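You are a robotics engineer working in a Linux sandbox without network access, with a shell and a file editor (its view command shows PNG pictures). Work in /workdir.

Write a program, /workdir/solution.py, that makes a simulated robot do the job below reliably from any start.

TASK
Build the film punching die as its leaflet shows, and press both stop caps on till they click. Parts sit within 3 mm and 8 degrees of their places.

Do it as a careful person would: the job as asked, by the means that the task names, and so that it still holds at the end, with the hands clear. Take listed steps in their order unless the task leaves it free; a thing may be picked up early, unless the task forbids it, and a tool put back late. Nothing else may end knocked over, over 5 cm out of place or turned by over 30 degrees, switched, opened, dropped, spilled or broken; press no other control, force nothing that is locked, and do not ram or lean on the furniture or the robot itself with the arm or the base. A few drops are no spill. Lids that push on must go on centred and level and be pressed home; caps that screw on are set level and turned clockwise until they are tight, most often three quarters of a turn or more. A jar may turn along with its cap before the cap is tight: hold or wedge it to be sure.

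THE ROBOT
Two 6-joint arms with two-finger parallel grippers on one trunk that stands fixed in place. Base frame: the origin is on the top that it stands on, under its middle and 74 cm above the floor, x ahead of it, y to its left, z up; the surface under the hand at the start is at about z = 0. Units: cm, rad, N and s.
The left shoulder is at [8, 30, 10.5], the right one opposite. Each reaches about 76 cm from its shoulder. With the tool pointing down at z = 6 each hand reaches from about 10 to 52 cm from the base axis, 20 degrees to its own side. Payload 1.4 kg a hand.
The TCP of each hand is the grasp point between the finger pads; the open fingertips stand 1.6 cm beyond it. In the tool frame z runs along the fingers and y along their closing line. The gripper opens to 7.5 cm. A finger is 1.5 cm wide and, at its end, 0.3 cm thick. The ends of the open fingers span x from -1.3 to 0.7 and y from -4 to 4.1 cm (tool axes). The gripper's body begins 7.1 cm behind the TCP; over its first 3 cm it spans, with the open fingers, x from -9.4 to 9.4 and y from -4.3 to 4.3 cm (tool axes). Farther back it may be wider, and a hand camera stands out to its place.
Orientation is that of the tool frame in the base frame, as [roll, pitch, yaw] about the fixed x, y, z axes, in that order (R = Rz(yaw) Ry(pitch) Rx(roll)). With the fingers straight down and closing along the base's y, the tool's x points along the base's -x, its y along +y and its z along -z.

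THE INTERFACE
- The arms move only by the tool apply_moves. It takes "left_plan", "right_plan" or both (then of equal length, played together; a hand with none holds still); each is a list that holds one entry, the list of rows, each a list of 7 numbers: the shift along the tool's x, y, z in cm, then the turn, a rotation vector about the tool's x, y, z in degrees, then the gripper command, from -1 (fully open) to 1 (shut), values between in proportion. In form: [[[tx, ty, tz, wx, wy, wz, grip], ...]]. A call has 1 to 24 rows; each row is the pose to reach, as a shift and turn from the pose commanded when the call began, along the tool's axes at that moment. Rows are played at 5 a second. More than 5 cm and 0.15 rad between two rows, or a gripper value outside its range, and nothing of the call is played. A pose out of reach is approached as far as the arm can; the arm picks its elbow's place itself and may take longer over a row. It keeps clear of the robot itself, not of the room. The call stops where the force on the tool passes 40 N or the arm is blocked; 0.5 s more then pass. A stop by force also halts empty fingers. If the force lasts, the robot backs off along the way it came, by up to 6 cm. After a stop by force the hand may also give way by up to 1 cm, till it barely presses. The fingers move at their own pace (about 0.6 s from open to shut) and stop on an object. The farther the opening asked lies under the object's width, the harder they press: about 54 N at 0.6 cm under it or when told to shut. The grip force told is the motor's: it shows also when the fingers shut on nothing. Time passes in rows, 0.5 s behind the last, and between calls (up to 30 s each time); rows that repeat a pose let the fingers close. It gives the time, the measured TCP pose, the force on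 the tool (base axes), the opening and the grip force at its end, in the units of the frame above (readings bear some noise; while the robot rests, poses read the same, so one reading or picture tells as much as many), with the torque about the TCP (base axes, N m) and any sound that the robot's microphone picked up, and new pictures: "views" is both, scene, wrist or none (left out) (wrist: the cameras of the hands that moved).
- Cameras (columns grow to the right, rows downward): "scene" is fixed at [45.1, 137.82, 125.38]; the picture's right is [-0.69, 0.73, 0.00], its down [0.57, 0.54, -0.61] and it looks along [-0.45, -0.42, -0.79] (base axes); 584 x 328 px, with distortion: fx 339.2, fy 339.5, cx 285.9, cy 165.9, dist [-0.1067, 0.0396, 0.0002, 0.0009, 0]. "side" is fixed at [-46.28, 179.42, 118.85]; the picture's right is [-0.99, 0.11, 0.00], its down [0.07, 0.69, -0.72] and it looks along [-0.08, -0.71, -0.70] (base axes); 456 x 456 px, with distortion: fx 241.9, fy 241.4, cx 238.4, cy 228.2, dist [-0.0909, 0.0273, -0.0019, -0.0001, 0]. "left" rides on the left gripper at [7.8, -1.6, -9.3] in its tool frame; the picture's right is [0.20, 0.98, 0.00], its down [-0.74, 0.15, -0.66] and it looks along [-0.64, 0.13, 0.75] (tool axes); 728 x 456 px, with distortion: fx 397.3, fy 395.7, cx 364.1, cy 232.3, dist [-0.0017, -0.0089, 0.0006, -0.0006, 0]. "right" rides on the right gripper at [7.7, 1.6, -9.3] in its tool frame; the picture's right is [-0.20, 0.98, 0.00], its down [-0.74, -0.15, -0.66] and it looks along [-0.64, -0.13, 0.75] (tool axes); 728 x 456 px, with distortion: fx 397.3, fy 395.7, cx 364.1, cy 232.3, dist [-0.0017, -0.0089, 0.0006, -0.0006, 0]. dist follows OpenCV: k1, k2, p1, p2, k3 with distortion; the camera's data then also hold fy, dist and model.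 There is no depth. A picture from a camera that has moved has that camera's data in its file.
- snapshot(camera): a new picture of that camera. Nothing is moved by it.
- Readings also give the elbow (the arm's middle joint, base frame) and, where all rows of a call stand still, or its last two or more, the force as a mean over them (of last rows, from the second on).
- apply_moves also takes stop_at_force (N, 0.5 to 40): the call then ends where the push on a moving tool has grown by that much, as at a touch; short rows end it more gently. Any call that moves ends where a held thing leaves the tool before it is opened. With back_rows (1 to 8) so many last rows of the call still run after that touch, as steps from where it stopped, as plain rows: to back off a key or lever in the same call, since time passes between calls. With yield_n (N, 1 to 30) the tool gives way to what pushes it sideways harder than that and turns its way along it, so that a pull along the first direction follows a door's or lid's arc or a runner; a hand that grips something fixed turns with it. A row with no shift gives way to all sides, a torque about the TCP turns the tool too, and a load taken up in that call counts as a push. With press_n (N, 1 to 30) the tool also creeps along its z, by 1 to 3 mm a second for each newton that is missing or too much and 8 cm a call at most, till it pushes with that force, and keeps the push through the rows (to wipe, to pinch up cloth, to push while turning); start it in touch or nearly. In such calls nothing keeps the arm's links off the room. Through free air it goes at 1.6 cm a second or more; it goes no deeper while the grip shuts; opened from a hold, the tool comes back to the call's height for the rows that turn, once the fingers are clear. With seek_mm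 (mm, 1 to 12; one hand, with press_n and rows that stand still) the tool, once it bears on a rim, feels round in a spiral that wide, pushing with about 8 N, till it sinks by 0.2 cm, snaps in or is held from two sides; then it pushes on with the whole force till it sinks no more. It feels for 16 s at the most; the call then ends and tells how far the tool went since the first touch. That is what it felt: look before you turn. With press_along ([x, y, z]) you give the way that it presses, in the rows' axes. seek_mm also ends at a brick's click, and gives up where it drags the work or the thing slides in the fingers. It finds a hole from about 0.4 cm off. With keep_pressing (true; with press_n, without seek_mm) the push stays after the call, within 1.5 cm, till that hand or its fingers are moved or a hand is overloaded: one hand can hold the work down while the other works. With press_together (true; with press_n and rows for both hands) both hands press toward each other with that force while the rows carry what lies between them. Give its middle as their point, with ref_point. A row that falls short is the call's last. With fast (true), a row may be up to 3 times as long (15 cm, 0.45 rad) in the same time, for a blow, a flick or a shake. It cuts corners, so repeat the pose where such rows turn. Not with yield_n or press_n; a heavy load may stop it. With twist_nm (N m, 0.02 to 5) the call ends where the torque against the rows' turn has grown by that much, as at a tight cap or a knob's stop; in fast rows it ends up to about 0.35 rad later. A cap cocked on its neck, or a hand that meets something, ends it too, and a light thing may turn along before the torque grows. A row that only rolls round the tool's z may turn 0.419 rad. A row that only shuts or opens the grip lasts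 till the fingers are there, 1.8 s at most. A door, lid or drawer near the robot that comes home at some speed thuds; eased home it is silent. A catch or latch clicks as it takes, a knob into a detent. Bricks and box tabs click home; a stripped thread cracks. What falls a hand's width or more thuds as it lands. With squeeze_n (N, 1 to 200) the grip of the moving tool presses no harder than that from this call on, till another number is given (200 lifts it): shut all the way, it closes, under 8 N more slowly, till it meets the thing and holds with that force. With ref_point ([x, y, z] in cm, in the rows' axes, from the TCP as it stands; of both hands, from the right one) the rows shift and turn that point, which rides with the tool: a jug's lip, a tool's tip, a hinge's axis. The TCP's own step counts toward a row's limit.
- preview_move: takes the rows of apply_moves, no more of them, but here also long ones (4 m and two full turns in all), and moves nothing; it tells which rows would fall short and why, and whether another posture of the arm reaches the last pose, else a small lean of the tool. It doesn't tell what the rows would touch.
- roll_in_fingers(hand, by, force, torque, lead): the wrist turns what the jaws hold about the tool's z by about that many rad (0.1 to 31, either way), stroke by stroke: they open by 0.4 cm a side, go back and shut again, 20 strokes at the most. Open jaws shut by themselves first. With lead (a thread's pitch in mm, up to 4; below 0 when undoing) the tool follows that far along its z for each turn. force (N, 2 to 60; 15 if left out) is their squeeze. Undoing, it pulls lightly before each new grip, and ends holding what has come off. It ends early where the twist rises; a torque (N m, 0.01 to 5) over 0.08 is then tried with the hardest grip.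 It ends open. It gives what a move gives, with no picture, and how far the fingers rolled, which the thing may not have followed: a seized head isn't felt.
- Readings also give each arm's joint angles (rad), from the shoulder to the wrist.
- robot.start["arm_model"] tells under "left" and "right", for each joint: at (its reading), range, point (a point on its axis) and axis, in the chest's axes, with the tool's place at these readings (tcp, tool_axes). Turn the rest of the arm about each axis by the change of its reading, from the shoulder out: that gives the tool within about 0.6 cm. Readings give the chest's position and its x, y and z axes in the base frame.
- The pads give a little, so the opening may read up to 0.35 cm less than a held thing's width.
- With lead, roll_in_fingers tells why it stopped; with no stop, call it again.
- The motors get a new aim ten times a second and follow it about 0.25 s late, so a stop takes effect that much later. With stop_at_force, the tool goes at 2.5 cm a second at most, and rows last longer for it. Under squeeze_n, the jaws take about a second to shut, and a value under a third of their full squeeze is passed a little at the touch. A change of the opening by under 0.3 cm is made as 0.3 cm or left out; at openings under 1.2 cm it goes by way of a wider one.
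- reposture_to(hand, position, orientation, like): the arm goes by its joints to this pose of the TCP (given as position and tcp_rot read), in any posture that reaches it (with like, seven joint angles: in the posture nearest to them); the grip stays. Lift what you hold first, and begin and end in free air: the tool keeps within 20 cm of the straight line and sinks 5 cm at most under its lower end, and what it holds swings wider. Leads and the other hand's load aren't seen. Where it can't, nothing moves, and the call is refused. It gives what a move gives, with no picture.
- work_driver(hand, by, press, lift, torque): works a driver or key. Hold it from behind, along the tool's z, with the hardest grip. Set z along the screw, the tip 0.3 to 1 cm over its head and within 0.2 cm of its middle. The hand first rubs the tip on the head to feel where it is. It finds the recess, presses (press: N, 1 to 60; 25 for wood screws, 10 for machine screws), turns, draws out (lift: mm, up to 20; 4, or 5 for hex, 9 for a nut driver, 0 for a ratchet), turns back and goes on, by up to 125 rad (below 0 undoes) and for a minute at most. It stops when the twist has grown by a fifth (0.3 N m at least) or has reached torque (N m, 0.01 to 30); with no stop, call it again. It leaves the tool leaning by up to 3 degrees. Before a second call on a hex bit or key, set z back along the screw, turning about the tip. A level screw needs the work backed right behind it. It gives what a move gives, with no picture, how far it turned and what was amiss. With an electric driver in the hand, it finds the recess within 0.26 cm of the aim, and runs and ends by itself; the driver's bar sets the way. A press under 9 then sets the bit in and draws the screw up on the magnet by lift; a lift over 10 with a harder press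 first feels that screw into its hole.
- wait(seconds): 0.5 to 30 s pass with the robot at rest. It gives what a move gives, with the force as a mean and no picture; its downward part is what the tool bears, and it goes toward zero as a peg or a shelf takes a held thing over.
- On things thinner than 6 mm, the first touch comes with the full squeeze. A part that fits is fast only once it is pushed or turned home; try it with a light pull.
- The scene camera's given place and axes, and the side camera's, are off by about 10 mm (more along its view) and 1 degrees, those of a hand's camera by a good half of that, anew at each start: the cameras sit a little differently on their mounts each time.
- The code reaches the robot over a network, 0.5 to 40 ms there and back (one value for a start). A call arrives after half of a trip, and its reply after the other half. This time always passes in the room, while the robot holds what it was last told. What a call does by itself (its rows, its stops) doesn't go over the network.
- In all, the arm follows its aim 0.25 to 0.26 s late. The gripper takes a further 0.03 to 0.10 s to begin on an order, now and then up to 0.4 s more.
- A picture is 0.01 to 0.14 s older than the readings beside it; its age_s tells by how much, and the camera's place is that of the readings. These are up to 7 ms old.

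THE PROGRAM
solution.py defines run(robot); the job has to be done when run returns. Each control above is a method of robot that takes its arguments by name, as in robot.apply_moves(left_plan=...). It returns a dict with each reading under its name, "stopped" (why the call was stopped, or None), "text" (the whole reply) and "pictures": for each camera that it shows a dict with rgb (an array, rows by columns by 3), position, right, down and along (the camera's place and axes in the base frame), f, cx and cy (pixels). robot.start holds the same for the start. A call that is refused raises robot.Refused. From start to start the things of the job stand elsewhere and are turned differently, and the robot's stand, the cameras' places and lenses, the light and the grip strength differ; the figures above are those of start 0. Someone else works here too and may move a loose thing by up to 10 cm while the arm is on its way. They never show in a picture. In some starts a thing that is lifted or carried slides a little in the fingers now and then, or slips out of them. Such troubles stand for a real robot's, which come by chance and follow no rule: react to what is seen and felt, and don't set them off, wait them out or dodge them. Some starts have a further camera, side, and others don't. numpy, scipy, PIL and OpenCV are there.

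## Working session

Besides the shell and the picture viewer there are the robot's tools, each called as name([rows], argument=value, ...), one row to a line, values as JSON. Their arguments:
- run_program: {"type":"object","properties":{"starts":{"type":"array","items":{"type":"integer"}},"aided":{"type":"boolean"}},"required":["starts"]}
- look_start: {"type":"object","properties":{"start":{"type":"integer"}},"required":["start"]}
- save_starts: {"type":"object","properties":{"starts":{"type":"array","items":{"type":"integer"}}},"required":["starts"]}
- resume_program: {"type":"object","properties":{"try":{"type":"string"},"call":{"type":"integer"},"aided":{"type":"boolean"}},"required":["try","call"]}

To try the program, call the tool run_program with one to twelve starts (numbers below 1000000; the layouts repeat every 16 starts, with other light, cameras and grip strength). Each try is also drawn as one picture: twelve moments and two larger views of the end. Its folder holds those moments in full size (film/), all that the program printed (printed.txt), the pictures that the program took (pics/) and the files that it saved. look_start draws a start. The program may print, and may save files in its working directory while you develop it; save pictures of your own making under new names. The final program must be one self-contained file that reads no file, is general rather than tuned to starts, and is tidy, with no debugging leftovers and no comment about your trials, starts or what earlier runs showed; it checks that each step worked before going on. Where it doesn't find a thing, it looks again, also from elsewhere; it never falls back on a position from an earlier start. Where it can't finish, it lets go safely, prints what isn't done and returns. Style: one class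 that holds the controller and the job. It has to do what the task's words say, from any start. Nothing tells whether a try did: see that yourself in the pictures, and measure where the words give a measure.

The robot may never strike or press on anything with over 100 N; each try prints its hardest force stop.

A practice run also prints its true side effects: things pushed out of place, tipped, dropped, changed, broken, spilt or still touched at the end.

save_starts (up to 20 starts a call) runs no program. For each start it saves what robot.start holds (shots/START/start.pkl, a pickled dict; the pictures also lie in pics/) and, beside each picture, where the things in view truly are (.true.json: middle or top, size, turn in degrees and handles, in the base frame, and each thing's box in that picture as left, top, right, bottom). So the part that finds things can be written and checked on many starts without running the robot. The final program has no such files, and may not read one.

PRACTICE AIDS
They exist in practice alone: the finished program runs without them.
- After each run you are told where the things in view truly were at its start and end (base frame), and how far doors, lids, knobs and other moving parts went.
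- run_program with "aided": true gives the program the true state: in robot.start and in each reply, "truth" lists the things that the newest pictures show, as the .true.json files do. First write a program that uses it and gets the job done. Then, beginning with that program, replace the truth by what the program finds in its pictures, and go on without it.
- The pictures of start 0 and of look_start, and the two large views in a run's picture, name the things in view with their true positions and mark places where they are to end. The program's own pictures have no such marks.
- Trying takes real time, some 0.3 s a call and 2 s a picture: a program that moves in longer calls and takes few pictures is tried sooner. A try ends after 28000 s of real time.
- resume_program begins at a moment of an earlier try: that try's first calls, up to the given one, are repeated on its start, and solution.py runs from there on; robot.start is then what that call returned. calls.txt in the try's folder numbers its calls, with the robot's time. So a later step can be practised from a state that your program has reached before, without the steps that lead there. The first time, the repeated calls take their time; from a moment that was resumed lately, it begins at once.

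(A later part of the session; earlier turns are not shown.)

```bash
cd /workdir && ls -la . src && wc -l src/* && cat build.py ed.py
```

```text
.:
total 1348
drwxr-xr-x 10 agent agent    4096 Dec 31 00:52 .
drwxr-xr-x 22 root  root     4096 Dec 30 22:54 ..
drwxr-xr-x  2 agent agent    4096 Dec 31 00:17 __pycache__
-rw-r--r--  1 agent agent    2972 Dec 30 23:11 ba.py
-rw-r--r--  1 agent agent     925 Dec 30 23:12 ba2.py
-rw-r--r--  1 agent agent     934 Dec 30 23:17 ba3.py
-rw-r--r--  1 agent agent     131 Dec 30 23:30 build.py
-rw-r--r--  1 agent agent    1993 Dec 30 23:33 cal.py
-rw-r--r--  1 agent agent     595 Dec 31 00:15 crop.py
-rw-r--r--  1 agent agent    2499 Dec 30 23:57 dbg.py
-rw-r--r--  1 agent agent    2351 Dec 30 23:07 dev.py
-rw-r--r--  1 agent agent    4712 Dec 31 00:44 dv.py
-rw-r--r--  1 agent agent     561 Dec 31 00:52 ed.py
-rw-r--r--  1 agent agent    4464 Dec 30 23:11 edge.py
-rw-r--r--  1 agent agent    1235 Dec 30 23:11 g1.pkl
-rw-r--r--  1 agent agent    1255 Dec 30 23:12 g2.pkl
-rw-r--r--  1 agent agent    2104 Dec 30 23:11 geom.py
-rw-r--r--  1 agent agent    1858 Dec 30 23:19 kfit.py
-rw-r--r--  1 agent agent    2519 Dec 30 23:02 kin.py
-rw-r--r--  1 agent agent   74900 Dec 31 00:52 lib.py
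-rw-r--r--  1 agent agent     632 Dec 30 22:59 mont.py
drwxr-xr-x  2 agent agent    4096 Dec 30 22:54 pics
-rw-r--r--  1 agent agent 1077949 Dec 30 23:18 poses9.pkl
-rw-r--r--  1 agent agent    1323 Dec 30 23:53 rec.py
drwxr-xr-x 43 agent agent    4096 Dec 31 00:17 runs
drwxr-xr-x 18 agent agent    4096 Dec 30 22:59 shots
-rw-r--r--  1 agent agent     583 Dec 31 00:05 show.py
-rw-r--r--  1 agent agent    2575 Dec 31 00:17 solution.py
drwxr-xr-x  2 agent agent    4096 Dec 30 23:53 src
drwxr-xr-x  2 agent agent    4096 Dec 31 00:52 src_old1
drwxr-xr-x  3 agent agent    4096 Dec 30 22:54 start0
-rw-r--r--  1 agent agent    2826 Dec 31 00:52 t.py
-rw-r--r--  1 agent agent     690 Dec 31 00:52 t2.py
-rw-r--r--  1 agent agent    1155 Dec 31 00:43 t3.py
-rw-r--r--  1 agent agent     415 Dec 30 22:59 tools_list.py
-rw-r--r--  1 agent agent    1321 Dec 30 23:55 tplan.py
-rw-r--r--  1 agent agent   60133 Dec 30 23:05 truth.pkl
drwxr-xr-x  2 agent agent    4096 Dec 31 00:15 v
-rw-r--r--  1 agent agent     946 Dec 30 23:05 vis.py

src:
total 96
drwxr-xr-x  2 agent agent  4096 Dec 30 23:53 .
drwxr-xr-x 10 agent agent  4096 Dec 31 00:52 ..
-rw-r--r--  1 agent agent  1869 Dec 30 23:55 a_head.py
-rw-r--r--  1 agent agent 10264 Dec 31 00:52 b_shapes.py
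-rw-r--r--  1 agent agent 10406 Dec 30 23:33 c_vision.py
-rw-r--r--  1 agent agent  7553 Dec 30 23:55 d_arm.py
-rw-r--r--  1 agent agent  2627 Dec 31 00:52 d_grasps.py
-rw-r--r--  1 agent agent 17880 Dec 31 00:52 e_control.py
-rw-r--r--  1 agent agent 10381 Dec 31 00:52 f_plan.py
-rw-r--r--  1 agent agent 13920 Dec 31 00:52 g_job.py
   72 src/a_head.py
  251 src/b_shapes.py
  188 src/c_vision.py
  133 src/d_arm.py
   45 src/d_grasps.py
  329 src/e_control.py
  157 src/f_plan.py
  288 src/g_job.py
 1463 total
import glob,sys
src=''.join(open(f).read() for f in sorted(glob.glob('/workdir/src/*.py')))
open('/workdir/lib.py','w').write(src)
import re
def sub(f,a,b,n=1):
    p='/workdir/src/'+f;s=open(p).read();assert s.count(a)>=1,(f,a);assert n==0 or s.count(a)==n,(f,a,s.count(a));open(p,'w').write(s.replace(a,b))
def fn(f,name,new):
    """replace a whole function or method"""
    p='/workdir/src/'+f;s=open(p).read()
    m=re.search(r'^( *)def '+name+r'\(.*?(?=\n+\1(def |@|# ---)|\n\n+[^ \n]|\n*\Z)',s,re.S|re.M);assert m,(f,name)
    a=m.start()
    if not new.strip():
        open(p,'w').write(s[:a].rstrip('\n')+s[m.end():]);return
    open(p,'w').write(s[:a]+new.strip('\n')+s[m.end():])
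```

```bash
cd /workdir && cat src/a_head.py src/b_shapes.py
```

```text
"""Builds the film punching die: dowels, die plate, guide plate, punches, springs, top plate, caps.

All measuring is done with the hand cameras, by fitting the edges of part models to the pictures.
The same fits calibrate the arms, whose readings are some degrees off. Units: cm, rad, N.
"""
from types import SimpleNamespace as Bag

import cv2
import numpy as np
from scipy.optimize import least_squares
from scipy.spatial import ConvexHull
from scipy.spatial.transform import Rotation

HANDS = ("left", "right")
UP = np.array([0.0, 0.0, 1.0])
DEG = np.pi / 180


# ---------------------------------------------------------------- frames

def frame(turn=(0, 0, 0), place=(0, 0, 0)):
    """A 4 x 4 pose from a rotation vector or matrix and a position."""
    pose = np.eye(4)
    turn = np.asarray(turn, float)
    pose[:3, :3] = turn if turn.ndim == 2 else cv2.Rodrigues(turn)[0]
    pose[:3, 3] = place
    return pose


def flat(x, y, yaw=0.0, z=0.0):
    return frame((0, 0, yaw), (x, y, z))


def shift(x=0.0, y=0.0, z=0.0):
    return frame(place=(x, y, z))


def inv(pose):
    out = np.zeros_like(pose)
    out[..., :3, :3] = np.swapaxes(pose[..., :3, :3], -1, -2)
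    out[..., :3, 3:] = -out[..., :3, :3] @ pose[..., :3, 3:]
    out[..., 3, 3] = 1
    return out


def carry(pose, points):
    return np.asarray(points) @ pose[:3, :3].T + pose[:3, 3]


def turn_of(matrix):
    return Rotation.from_matrix(matrix.reshape(-1, 3, 3)).as_rotvec().reshape(matrix.shape[:-1])


def twist(pose):
    """Position and rotation vector of one pose or of many."""
    return np.concatenate([pose[..., :3, 3], turn_of(pose[..., :3, :3])], -1)


def untwist(x):
    return frame(x[3:], x[:3])


def yaw_of(pose):
    return np.arctan2(pose[1, 0], pose[0, 0])


def norm(v):
    return np.linalg.norm(v, axis=-1)


def unit(v):
    return v / (norm(v)[..., None] + 1e-12)


# ---------------------------------------------------------------- shapes
# A shape has sharp edges (sample points and directions), rods (upright cylinders, whose outline
# depends on the eye) and convex solids (half-spaces) that hide things and stand in the way.

def new_shape():
    return Bag(points=np.zeros((0, 3)), ways=np.zeros((0, 3)), rods=[], solids=[], corners=np.zeros((0, 3)))


def add_line(shape, a, b, gap=0.3):
    a, b = np.array(a, float), np.array(b, float)
    count = max(3, int(norm(b - a) / gap))
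    along = np.arange(1, count + 1)[:, None] / (count + 1)
    shape.points = np.vstack([shape.points, a + along * (b - a)])
    shape.ways = np.vstack([shape.ways, np.tile(unit(b - a), (count, 1))])


def oblong(x, y, length, width):
    return np.array([(x + a * length / 2, y + b * width / 2) for a, b in ((-1, -1), (1, -1), (1, 1), (-1, 1))])


def circle(x, y, radius, count=16):
    angle = np.arange(count) * 2 * np.pi / count
    return np.c_[x + radius * np.cos(angle), y + radius * np.sin(angle)]


def add_outline(shape, outline, z, gap=0.25):
    for a, b in zip(outline, np.roll(outline, -1, 0)):
        add_line(shape, (*a, z), (*b, z), gap)


def add_ring(shape, x, y, radius, z, count=16):
    ring = circle(0, 0, 1, count)
    shape.points = np.vstack([shape.points, np.c_[ring * radius + (x, y), np.full(count, z)]])
    shape.ways = np.vstack([shape.ways, np.c_[-ring[:, 1], ring[:, 0], np.zeros(count)]])


def add_solid(shape, corners):
    shape.solids.append(np.unique(ConvexHull(corners).equations.round(6), axis=0))
    shape.corners = np.vstack([shape.corners, corners])


def add_prism(shape, outline, low, high):
    add_solid(shape, np.array([(x, y, z) for x, y in outline for z in (low, high)]))


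def add_block(shape, length, width, low, high, gap, foot=True, posts=False):
    outline = oblong(0, 0, length, width)
    add_prism(shape, outline, low, high)
    add_outline(shape, outline, high, gap)
    if foot:
        add_outline(shape, outline, low, gap * (1 if posts else 2))
    if posts:
        for x, y in outline:
            add_line(shape, (x, y, low), (x, y, high), gap)


def add_rod(shape, x, y, radius, low, high, gap=0.2):
    shape.rods.append((x, y, radius, np.linspace(low, high, max(3, int((high - low) / gap)) + 2)[1:-1]))
    add_prism(shape, circle(x, y, radius), low, high)


BASE_TOP, PILLAR_TOP, PILLAR_Y, DOWEL_Y = 2.2, 8.5, 7.8, 5.0
RACK_TOP, RACK_DOWELS = 1.6, ((-2.6, 2.4), (-2.6, -2.4))
WINDOW_AT, SQUARE_AT, PILOT_AT = (1.95, -0.7), (-1.3, -0.2), (-3.3, 0.9)
PUNCH_TALL, SHANK = 3.3, 1.5


def base_shape():
    shape = new_shape()
    add_block(shape, 8.4, 19.2, 0.6, BASE_TOP, 0.45, foot=False)
    add_prism(shape, oblong(0, 0, 9.0, 19.8), 0, 0.6)
    for side in (-1, 1):
        add_rod(shape, 0, side * PILLAR_Y, 0.6, BASE_TOP, PILLAR_TOP - 0.15, 0.45)
        add_ring(shape, 0, side * PILLAR_Y, 0.45, PILLAR_TOP)
        add_ring(shape, 0, side * DOWEL_Y, 0.42, BASE_TOP, 20)
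        for x in (-3.2, 3.2):
            add_ring(shape, x, side * 8.4, 0.35, BASE_TOP + 0.03, 12)
    return shape


def rack_shape():
    shape = new_shape()
    add_block(shape, 8.8, 13.2, 0, RACK_TOP, 0.45)
    add_outline(shape, oblong(2.4, 4.2, 2.27, 2.66), RACK_TOP)
    add_outline(shape, oblong(2.4, -0.4, 1.16, 1.16), RACK_TOP)
    add_ring(shape, 2.4, -4.4, 0.375, RACK_TOP, 12)
    for y in (-5.6, 5.6):
        add_ring(shape, -3.4, y, 0.35, RACK_TOP + 0.03, 12)
    return shape


def plate_shape(thick):
    shape = new_shape()
    add_block(shape, 12.0, 5.6, 0, thick, 0.4)
    for x in (-DOWEL_Y, DOWEL_Y):
        add_ring(shape, x, 0, 0.43, thick)
    add_outline(shape, oblong(*WINDOW_AT, 2.56, 2.18), thick)
    add_outline(shape, oblong(*SQUARE_AT, 1.06, 1.06), thick, 0.2)
    add_ring(shape, *PILOT_AT, 0.32, thick, 12)
    return shape


def top_plate_shape():
    shape = new_shape()
    add_block(shape, 18.4, 4.8, 0, 1.2, 0.45)
    for x in (-PILLAR_Y, PILLAR_Y):
        add_ring(shape, x, 0, 0.64, 1.2, 24)
    return shape


def dowel_shape():
    shape = new_shape()
    add_rod(shape, 0, 0, 0.4, 0.12, 3.88)
    add_ring(shape, 0, 0, 0.28, 4.0)
    add_ring(shape, 0, 0, 0.4, 0.12)
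    return shape


def block_punch_shape(length, width):
    """Its sides mirror what is round them, so it is mostly the top that counts."""
    shape = new_shape()
    for inset, low, high in ((0, SHANK, PUNCH_TALL), (0.48, 0, SHANK)):
        outline = oblong(0, 0, length - inset, width - inset)
        add_prism(shape, outline, low, high)
        add_outline(shape, outline, low, 0.3 if inset else 0.6)
    add_outline(shape, oblong(0, 0, length - 0.02, width - 0.02), PUNCH_TALL, 0.1)
    return shape


def pilot_shape():
    shape = new_shape()
    add_rod(shape, 0, 0, 0.64, SHANK, PUNCH_TALL - 0.08, 0.5)
    add_rod(shape, 0, 0, 0.28, 0, SHANK, 0.5)
    add_ring(shape, 0, 0, 0.64, PUNCH_TALL - 0.08, 44)
    add_ring(shape, 0, 0, 0.28, 0, 12)
    return shape


def spring_shape():
    shape = new_shape()
    add_rod(shape, 0, 0, 1.05, 0.2, 3.5)
    add_ring(shape, 0, 0, 0.68, 3.6)
    add_ring(shape, 0, 0, 1.07, 3.5, 24)
    add_ring(shape, 0, 0, 1.05, 0.2, 24)
    return shape


def cap_shape():
    shape = new_shape()
    add_rod(shape, 0, 0, 1.0, 0, 1.47)
    add_prism(shape, circle(0, 0, 0.7), 1.47, 1.8)
    add_ring(shape, 0, 0, 0.7, 1.8, 12)
    add_ring(shape, 0, 0, 0.99, 1.47, 24)
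    add_ring(shape, 0, 0, 0.99, 0, 32)
    return shape


# Where the fingertips are seen to end, and where they touch.
TIP, TOUCH = 1.6, 2.0
# Cuts through a finger: height over its tip, front x, back x, thickness.
FINGER = np.array([(0.0, 0.7, -0.8, 0.174), (2.674, 0.728, -3.1, 0.638), (6.0, 0.763, -6.2, 2.012), (8.7, 0.8, -9.4, 3.1)])


def hand_shape(opening, margin=0.08):
    """The gripper as something that hides things from its own camera, in the tool frame."""
    shape = new_shape()
    for side in (-1, 1):
        for cuts in (FINGER[:2], FINGER[1:]):
            add_solid(shape, np.array([(x, side * (opening / 2 + y), TIP - h + margin * (h == 0)) for h, front, back, thick in cuts
                                       for x in (front + margin, back - margin) for y in (-0.1 - margin, thick + margin)]))
    add_prism(shape, oblong(-4.2, 0, 10.6, 14), -10, -5.3)
    return shape


def finger_outline(opening):
    """The edges of the fingers that stand out against the background."""
    shape = new_shape()
    for side in (-1, 1):
        pad = side * opening / 2
        outer = [(front, pad + side * thick, TIP - h) for h, front, _, thick in FINGER]
        add_line(shape, outer[0], outer[1], 0.15)
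        add_line(shape, outer[1], outer[2], 0.25)
        add_line(shape, (0.7, pad, TIP + 0.018), (0.7, pad + side * 0.2, TIP + 0.018))
        if opening > 5:
            add_line(shape, (-1.134, pad, TIP - 0.3), (-3.839, pad + side * 0.017, TIP - 4))
            add_line(shape, (0.6, pad - side * 0.1, TIP), (-0.5, pad - side * 0.1, TIP), 0.2)
    return shape


def edge_samples(shape, eye):
    points, ways = [shape.points], [shape.ways]
    for x, y, radius, heights in shape.rods:
        toward = eye[:2] - (x, y)
        spread = np.arccos(min(1.0, radius / norm(toward)))
        for angle in np.arctan2(toward[1], toward[0]) + np.array([-spread, spread]):
            points.append(np.c_[np.tile((x + radius * np.cos(angle), y + radius * np.sin(angle)), (len(heights), 1)), heights])
            ways.append(np.tile(UP, (len(heights), 1)))
    return np.vstack(points), np.vstack(ways)


def hidden(shape, pose, eye, points):
    """Which of the points a shape hides from the eye."""
    back = inv(pose)
    eye, rays = carry(back, eye), (points - eye) @ pose[:3, :3]
    out = np.zeros(len(points), bool)
    for planes in shape.solids:
        slope = rays @ planes[:, :3].T
        cross = -(planes[:, :3] @ eye + planes[:, 3] + 0.02) / np.where(np.abs(slope) < 1e-9, 1e-9, slope)
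        enter = np.where(slope <= -1e-9, cross, 0).max(1)
        leave = np.where(slope > -1e-9, cross, 1).min(1)
        out |= np.maximum(enter, 0) < np.minimum(leave, 1)
    return out


def gap_to(shape, pose, points):
    """How far the points lie outside a shape. Heights are known best, so a gap over it counts fourfold."""
    local = carry(inv(pose), points)
    weights = [1 + 3 * (planes[:, :3] @ pose[2, :3] > 0.9) for planes in shape.solids]
    return np.min([((local @ planes[:, :3].T + planes[:, 3]) * weight).max(-1) for planes, weight in zip(shape.solids, weights)], 0)


def hand_points(opening):
    """Points on the fingers and on the underside of the gripper and its camera, in the tool frame."""
    points = [(x, y, -7.1) for x in np.linspace(-9.4, 9.4, 13) for y in np.linspace(-4.3, 4.3, 6)]
    for h in (TIP - TOUCH, 0, 0.5, 1.1, 1.8, 2.7, 3.6, 4.7, 6, 7.3):
        front, back, thick = (np.interp(h, FINGER[:, 0], FINGER[:, k]) for k in (1, 2, 3))
        points += [(x, side * (opening / 2 + y), TIP - h) for x in np.linspace(back, front, 3 + int(h)) for y in (-0.1, thick) for side in (-1, 1)]
    return np.array(points)


def kind(shape, colour, top, outline, turns):
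    """What a thing looks like from above: its colour, the height and outline of its top, and in how
    many turns it looks alike (0: round)."""
    return Bag(shape=shape, colour=colour, top=top, outline=outline, turns=turns)


KINDS = {
    "base": kind(base_shape(), "pale", BASE_TOP, oblong(0, 0, 8.4, 19.2), 2),
    "rack": kind(rack_shape(), "pale", RACK_TOP, oblong(0, 0, 8.8, 13.2), 1),
    "dowel": kind(dowel_shape(), "pale", 4.0, circle(0, 0, 0.4), 0),
    "die plate": kind(plate_shape(1.0), "dark", 1.0, oblong(0, 0, 12, 5.6), 1),
    "guide plate": kind(plate_shape(0.8), "yellow", 0.8, oblong(0, 0, 12, 5.6), 1),
    "pilot punch": kind(pilot_shape(), "pale", PUNCH_TALL, circle(0, 0, 0.65), 0),
    "square punch": kind(block_punch_shape(1.5, 1.5), "pale", PUNCH_TALL, oblong(0, 0, 1.5, 1.5), 4),
    "window punch": kind(block_punch_shape(3.0, 2.6), "pale", PUNCH_TALL, oblong(0, 0, 3.0, 2.6), 2),
    "spring": kind(spring_shape(), "yellow", 3.7, circle(0, 0, 1.05), 0),
    "top plate": kind(top_plate_shape(), "red", 1.2, oblong(0, 0, 18.4, 4.8), 2),
    "cap": kind(cap_shape(), "dark", 1.6, circle(0, 0, 1.0), 0),
}
```

```bash
cd /workdir && cat src/c_vision.py
```

```text
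# ---------------------------------------------------------------- fitting edges

PEAKS = 4


def new_view(picture):
    """A picture without its lens distortion."""
    lens = np.array([(picture["f"], 0, picture["cx"]), (0, picture.get("fy", picture["f"]), picture["cy"]), (0, 0, 1)])
    maps = cv2.initUndistortRectifyMap(lens, np.array(picture.get("dist", np.zeros(5)), float), None, lens, picture["rgb"].shape[1::-1], cv2.CV_32FC1)
    axes = Rotation.from_matrix(np.array([picture["right"], picture["down"], picture["along"]]).T).as_matrix()
    return Bag(rgb=cv2.remap(picture["rgb"].astype(np.float32), *maps, cv2.INTER_CUBIC, borderMode=cv2.BORDER_REPLICATE), lens=lens,
               given=frame(axes, picture["position"]))


def project(view, camera, points):
    """Pixels of points, and whether they are in the picture."""
    local = (points - camera[:3, 3]) @ camera[:3, :3] @ view.lens.T
    pixels = local[..., :2] / np.maximum(local[..., 2:], 1e-3)
    return pixels, (local[..., 2] > 1) & (pixels > 4).all(-1) & (pixels < np.array(view.rgb.shape[1::-1]) - 5).all(-1)


def sample(image, pixels, how=cv2.INTER_LINEAR):
    return cv2.remap(image, pixels.astype(np.float32), None, how, borderMode=cv2.BORDER_REPLICATE)


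def in_sight(view, camera, points, blockers):
    seen = project(view, camera, points)[1]
    for shape, pose in blockers:
        if seen.any():
            seen[seen] = ~hidden(shape, pose, camera[:3, 3], points[seen])
    return seen


def edge_profiles(view, camera, movers, blockers, origin, reach):
    """For each edge sample in sight: how a twist about origin shifts it across its edge, and the
    places and strengths of the picture's clearest edges along that line."""
    points, ways = [], []
    for shape, pose in movers:
        local = edge_samples(shape, carry(inv(pose), camera[:3, 3]))
        points.append(carry(pose, local[0]))
        ways.append(local[1] @ pose[:3, :3].T)
    points, ways = np.vstack(points), np.vstack(ways)
    seen = in_sight(view, camera, points, blockers + movers)
    points, ways = points[seen], ways[seen]
    steps = np.arange(-2 * reach - 4, 2 * reach + 5) * 0.5
    if not len(points):
        return np.zeros((0, 6)), np.zeros((0, PEAKS)), np.zeros((0, PEAKS))
    pixels = project(view, camera, points)[0]
    slopes = np.stack([(project(view, camera, points + 0.01 * axis)[0] - pixels) / 0.01 for axis in np.eye(3)], -1)
    along = unit((slopes @ ways[:, :, None])[..., 0])
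    across = np.c_[-along[:, 1], along[:, 0]]
    pull = (across[:, None] @ slopes)[:, 0]
    jacobian = np.c_[pull @ origin[:3, :3], np.cross(points - origin[:3, 3], pull) @ origin[:3, :3]]
    colour = sum(sample(view.rgb, (pixels + k * along)[:, None] + steps[:, None] * across[:, None], cv2.INTER_CUBIC) for k in (-1, 0, 1)) / 3
    slope = norm(colour[:, 4:] - colour[:, :-4] + colour[:, 3:-1] - colour[:, 1:-3]) / 3
    before, here, after = slope[:, :-2], slope[:, 1:-1], slope[:, 2:]
    contrast = here / (0.02 * norm(colour[:, 3:-3]) + 2.5)
    strength = np.where((here >= before) & (here > after), np.clip(np.log(contrast + 1e-3) / 2 + 0.25, 0, 1), 0)
    place = steps[3:-3] + 0.25 * np.clip((before - after) / np.minimum(before - 2 * here + after, -1e-6), -1, 1)
    best = np.argsort(-strength, 1)[:, :PEAKS]
    return jacobian, np.take_along_axis(place, best, 1), np.take_along_axis(strength, best, 1)


def fit(sights, origin, spread, seed=0):
    """Moves shapes together till their edges lie on those of the pictures.

    sights are (view, camera pose, movers, blockers), the last two lists of (shape, pose); spread is how far
    the movers may be off (six standard deviations about origin). Gives the move, the twist x that it
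    is, its information matrix, the count of edge samples and the share of them that found an edge.
    """
    random = np.random.default_rng(seed)
    prior = np.diag(1 / np.square(spread))
    x = np.zeros(6)

    def measure(reach):
        move = origin @ untwist(x) @ inv(origin)
        rows = [edge_profiles(view, camera, [(shape, move @ pose) for shape, pose in movers], blockers, move @ origin, reach)
                for view, camera, movers, blockers in sights]
        return [np.vstack(part) for part in zip(*rows)]

    def settle(starts, widths):
        """Runs all starts downhill at once on the edges found, and gives the best."""
        pairs = (jacobian[:, :, None] * jacobian[:, None]).reshape(-1, 36)
        for width in widths:
            miss = place - (starts @ jacobian.T)[..., None]
            match = strength * np.exp(-0.5 * np.square(miss / width))
            weight = match / (match.sum(-1, keepdims=True) + 0.15) / max(0.5, width) ** 2
            info = (weight.sum(-1) @ pairs).reshape(-1, 6, 6)
            slope = (weight * miss).sum(-1) @ jacobian - (x + starts) @ prior
            starts = starts + np.linalg.solve(info + prior, slope[..., None])[..., 0]
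        match = np.sqrt(strength) * np.exp(-0.5 * np.square((place - (starts @ jacobian.T)[..., None]) / 0.7))
        best = (match.max(-1).sum(-1) - 0.5 * np.square((x + starts) / spread).sum(-1)).argmax()
        return starts[best], info[best], np.minimum(1.4 * match[best].max(-1), 1).mean()

    failed = Bag(move=np.eye(4), x=np.zeros(6), info=np.zeros((6, 6)), count=0, share=0.0)
    jacobian = measure(2)[0]
    if len(jacobian) < 12:
        return failed
    scale = np.clip(np.sqrt(np.mean(np.square(jacobian * spread).sum(1))), 1, 25)
    for scale in (scale, max(1, scale / 3), 0):
        jacobian, place, strength = measure(int(2.5 * scale) + 4)
        if len(jacobian) < 12:
            return failed
        starts = np.zeros((60 if scale else 1, 6))
        if scale:
            cover = np.linalg.inv(prior + jacobian.T @ jacobian / (len(jacobian) * (1.5 * scale) ** 2))
            starts[1:] = random.standard_normal((len(starts) - 1, 6)) @ np.linalg.cholesky(cover).T
        step, info, share = settle(starts, np.geomspace(max(1.0, 0.45 * scale), 0.7, 7))
        x = x + step
    return Bag(move=origin @ untwist(x) @ inv(origin), x=x, info=info, count=len(place), share=share)


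# ---------------------------------------------------------------- finding things by their colour

COLOURS = ("bench", "pale", "dark", "yellow", "red", "other")


def bench_colour(views):
    logs = np.log(np.concatenate([cv2.blur(view.rgb, (3, 3))[:200:4, ::4].reshape(-1, 3) for view in views]).clip(0) + 8)
    blue = (logs[:, 2] - logs[:, 0] > 0.25) & (logs[:, 2] - logs[:, 1] > 0.05)
    return np.median(logs[blue] if blue.any() else logs, 0)


def colour_labels(view, bench, blockers):
    """For each pixel 1 + its index in COLOURS, or 0 where the blockers (in the camera's frame) hide it."""
    logs = np.log(np.maximum(cv2.GaussianBlur(view.rgb, (0, 0), 0.8), 0) + 8) - bench.astype(np.float32)
    red, green, blue = np.moveaxis(logs, -1, 0)
    warm, light = red - blue, logs.mean(-1)
    plain = (np.abs(warm) < 0.1) & (np.abs(light) < 0.6)
    light -= np.median(light[plain]) if plain.mean() > 0.05 else 0
    labels = np.select([red - green > 0.9, (warm > 1.1) & (green - blue > 0.55), (light < -1.1) | (light < -0.33) & (warm > 0.12),
                        (warm > 0.25) & (red - green > 0.08), (warm < 0.25) & (green - blue < 0.14)], [5, 4, 3, 2, 1], 6).astype(np.uint8)
    rows, columns = np.mgrid[0:labels.shape[0]:4, 0:labels.shape[1]:4] + 1.5
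    rays = 13 * np.c_[columns.ravel(), rows.ravel(), np.ones(rows.size)] @ np.linalg.inv(view.lens).T
    mask = np.any([hidden(shape, pose, np.zeros(3), 1.3 * rays) for shape, pose in blockers], 0).reshape(rows.shape).astype(np.uint8)
    labels[cv2.resize(cv2.dilate(mask, None), labels.shape[::-1], interpolation=cv2.INTER_NEAREST) > 0] = 0
    return labels


def new_grid(low, high, cell):
    return Bag(low=np.array(low, float), cell=cell, size=tuple(int(n) for n in np.subtract(high, low) / cell))


def from_above(view, camera, image, grid, z):
    """An image of a view laid onto a grid at height z (rows along y, columns along x)."""
    back = inv(camera)
    plane = np.array([(grid.cell, 0, grid.low[0]), (0, grid.cell, grid.low[1]), (0, 0, z), (0, 0, 1)])
    warp = view.lens @ back[:3] @ plane
    out = cv2.warpPerspective(image, warp, grid.size, flags=cv2.INTER_LINEAR | cv2.WARP_INVERSE_MAP)
    depth = warp[2, 0] * np.arange(grid.size[0]) + warp[2, 1] * np.arange(grid.size[1])[:, None] + warp[2, 2]
    out[(depth < 1) | (depth > 60)] = 0
    return out


def colour_map(sights, colour, grid, z):
    """From 1, where all views that see a cell show this colour, to -1; 0 where none sees it."""
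    total = np.zeros(grid.size[::-1] + (2,), np.float32)
    for view, camera in sights:
        votes = np.stack([view.labels == COLOURS.index(colour) + 1, view.labels > 0], -1).astype(np.float32)
        total += from_above(view, camera, votes, grid, z)
    return (2 * total[..., 0] - total[..., 1]) / np.maximum(total[..., 1], 1)


def find_outline(chart, grid, outline, turns, most=4, least=0.9):
    """Where an outline covers a patch of a colour map and no more: (score up to 2, x, y, yaw), best first."""
    radius = norm(outline).max()
    half = int((radius + 1) / grid.cell) + 1
    rim = cv2.getStructuringElement(cv2.MORPH_ELLIPSE, (2 * max(2, int(0.5 / grid.cell)) + 1,) * 2)
    span = np.pi / 2 if turns == 4 else np.pi
    yaws = np.linspace(0, span, int(span * min(radius / 0.2, 10)), endpoint=False) if turns else [0.0]
    best, angle = np.full(chart.shape, -2, np.float32), np.zeros(chart.shape)
    for yaw in yaws:
        inside = np.zeros((2 * half + 1,) * 2, np.uint8)
        corners = outline @ flat(0, 0, yaw)[:2, :2].T / grid.cell
        corners -= 0.4 * unit(corners)
        cv2.fillConvexPoly(inside, np.rint((corners + half) * 16).astype(np.int32), 1, shift=4)
        ring = cv2.dilate(inside, rim) - inside
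        score = cv2.filter2D(chart, -1, inside / inside.sum() - ring / ring.sum(), borderType=cv2.BORDER_CONSTANT)
        angle[score > best] = yaw
        best = np.maximum(best, score)
    found = []
    while len(found) < most and best.max() > least:
        row, column = np.unravel_index(best.argmax(), best.shape)
        found.append((best[row, column], *(grid.low + grid.cell * np.array([column, row])), angle[row, column]))
        cv2.circle(best, (int(column), int(row)), int(0.8 * radius / grid.cell) + 2, -2, -1)
    return found
```

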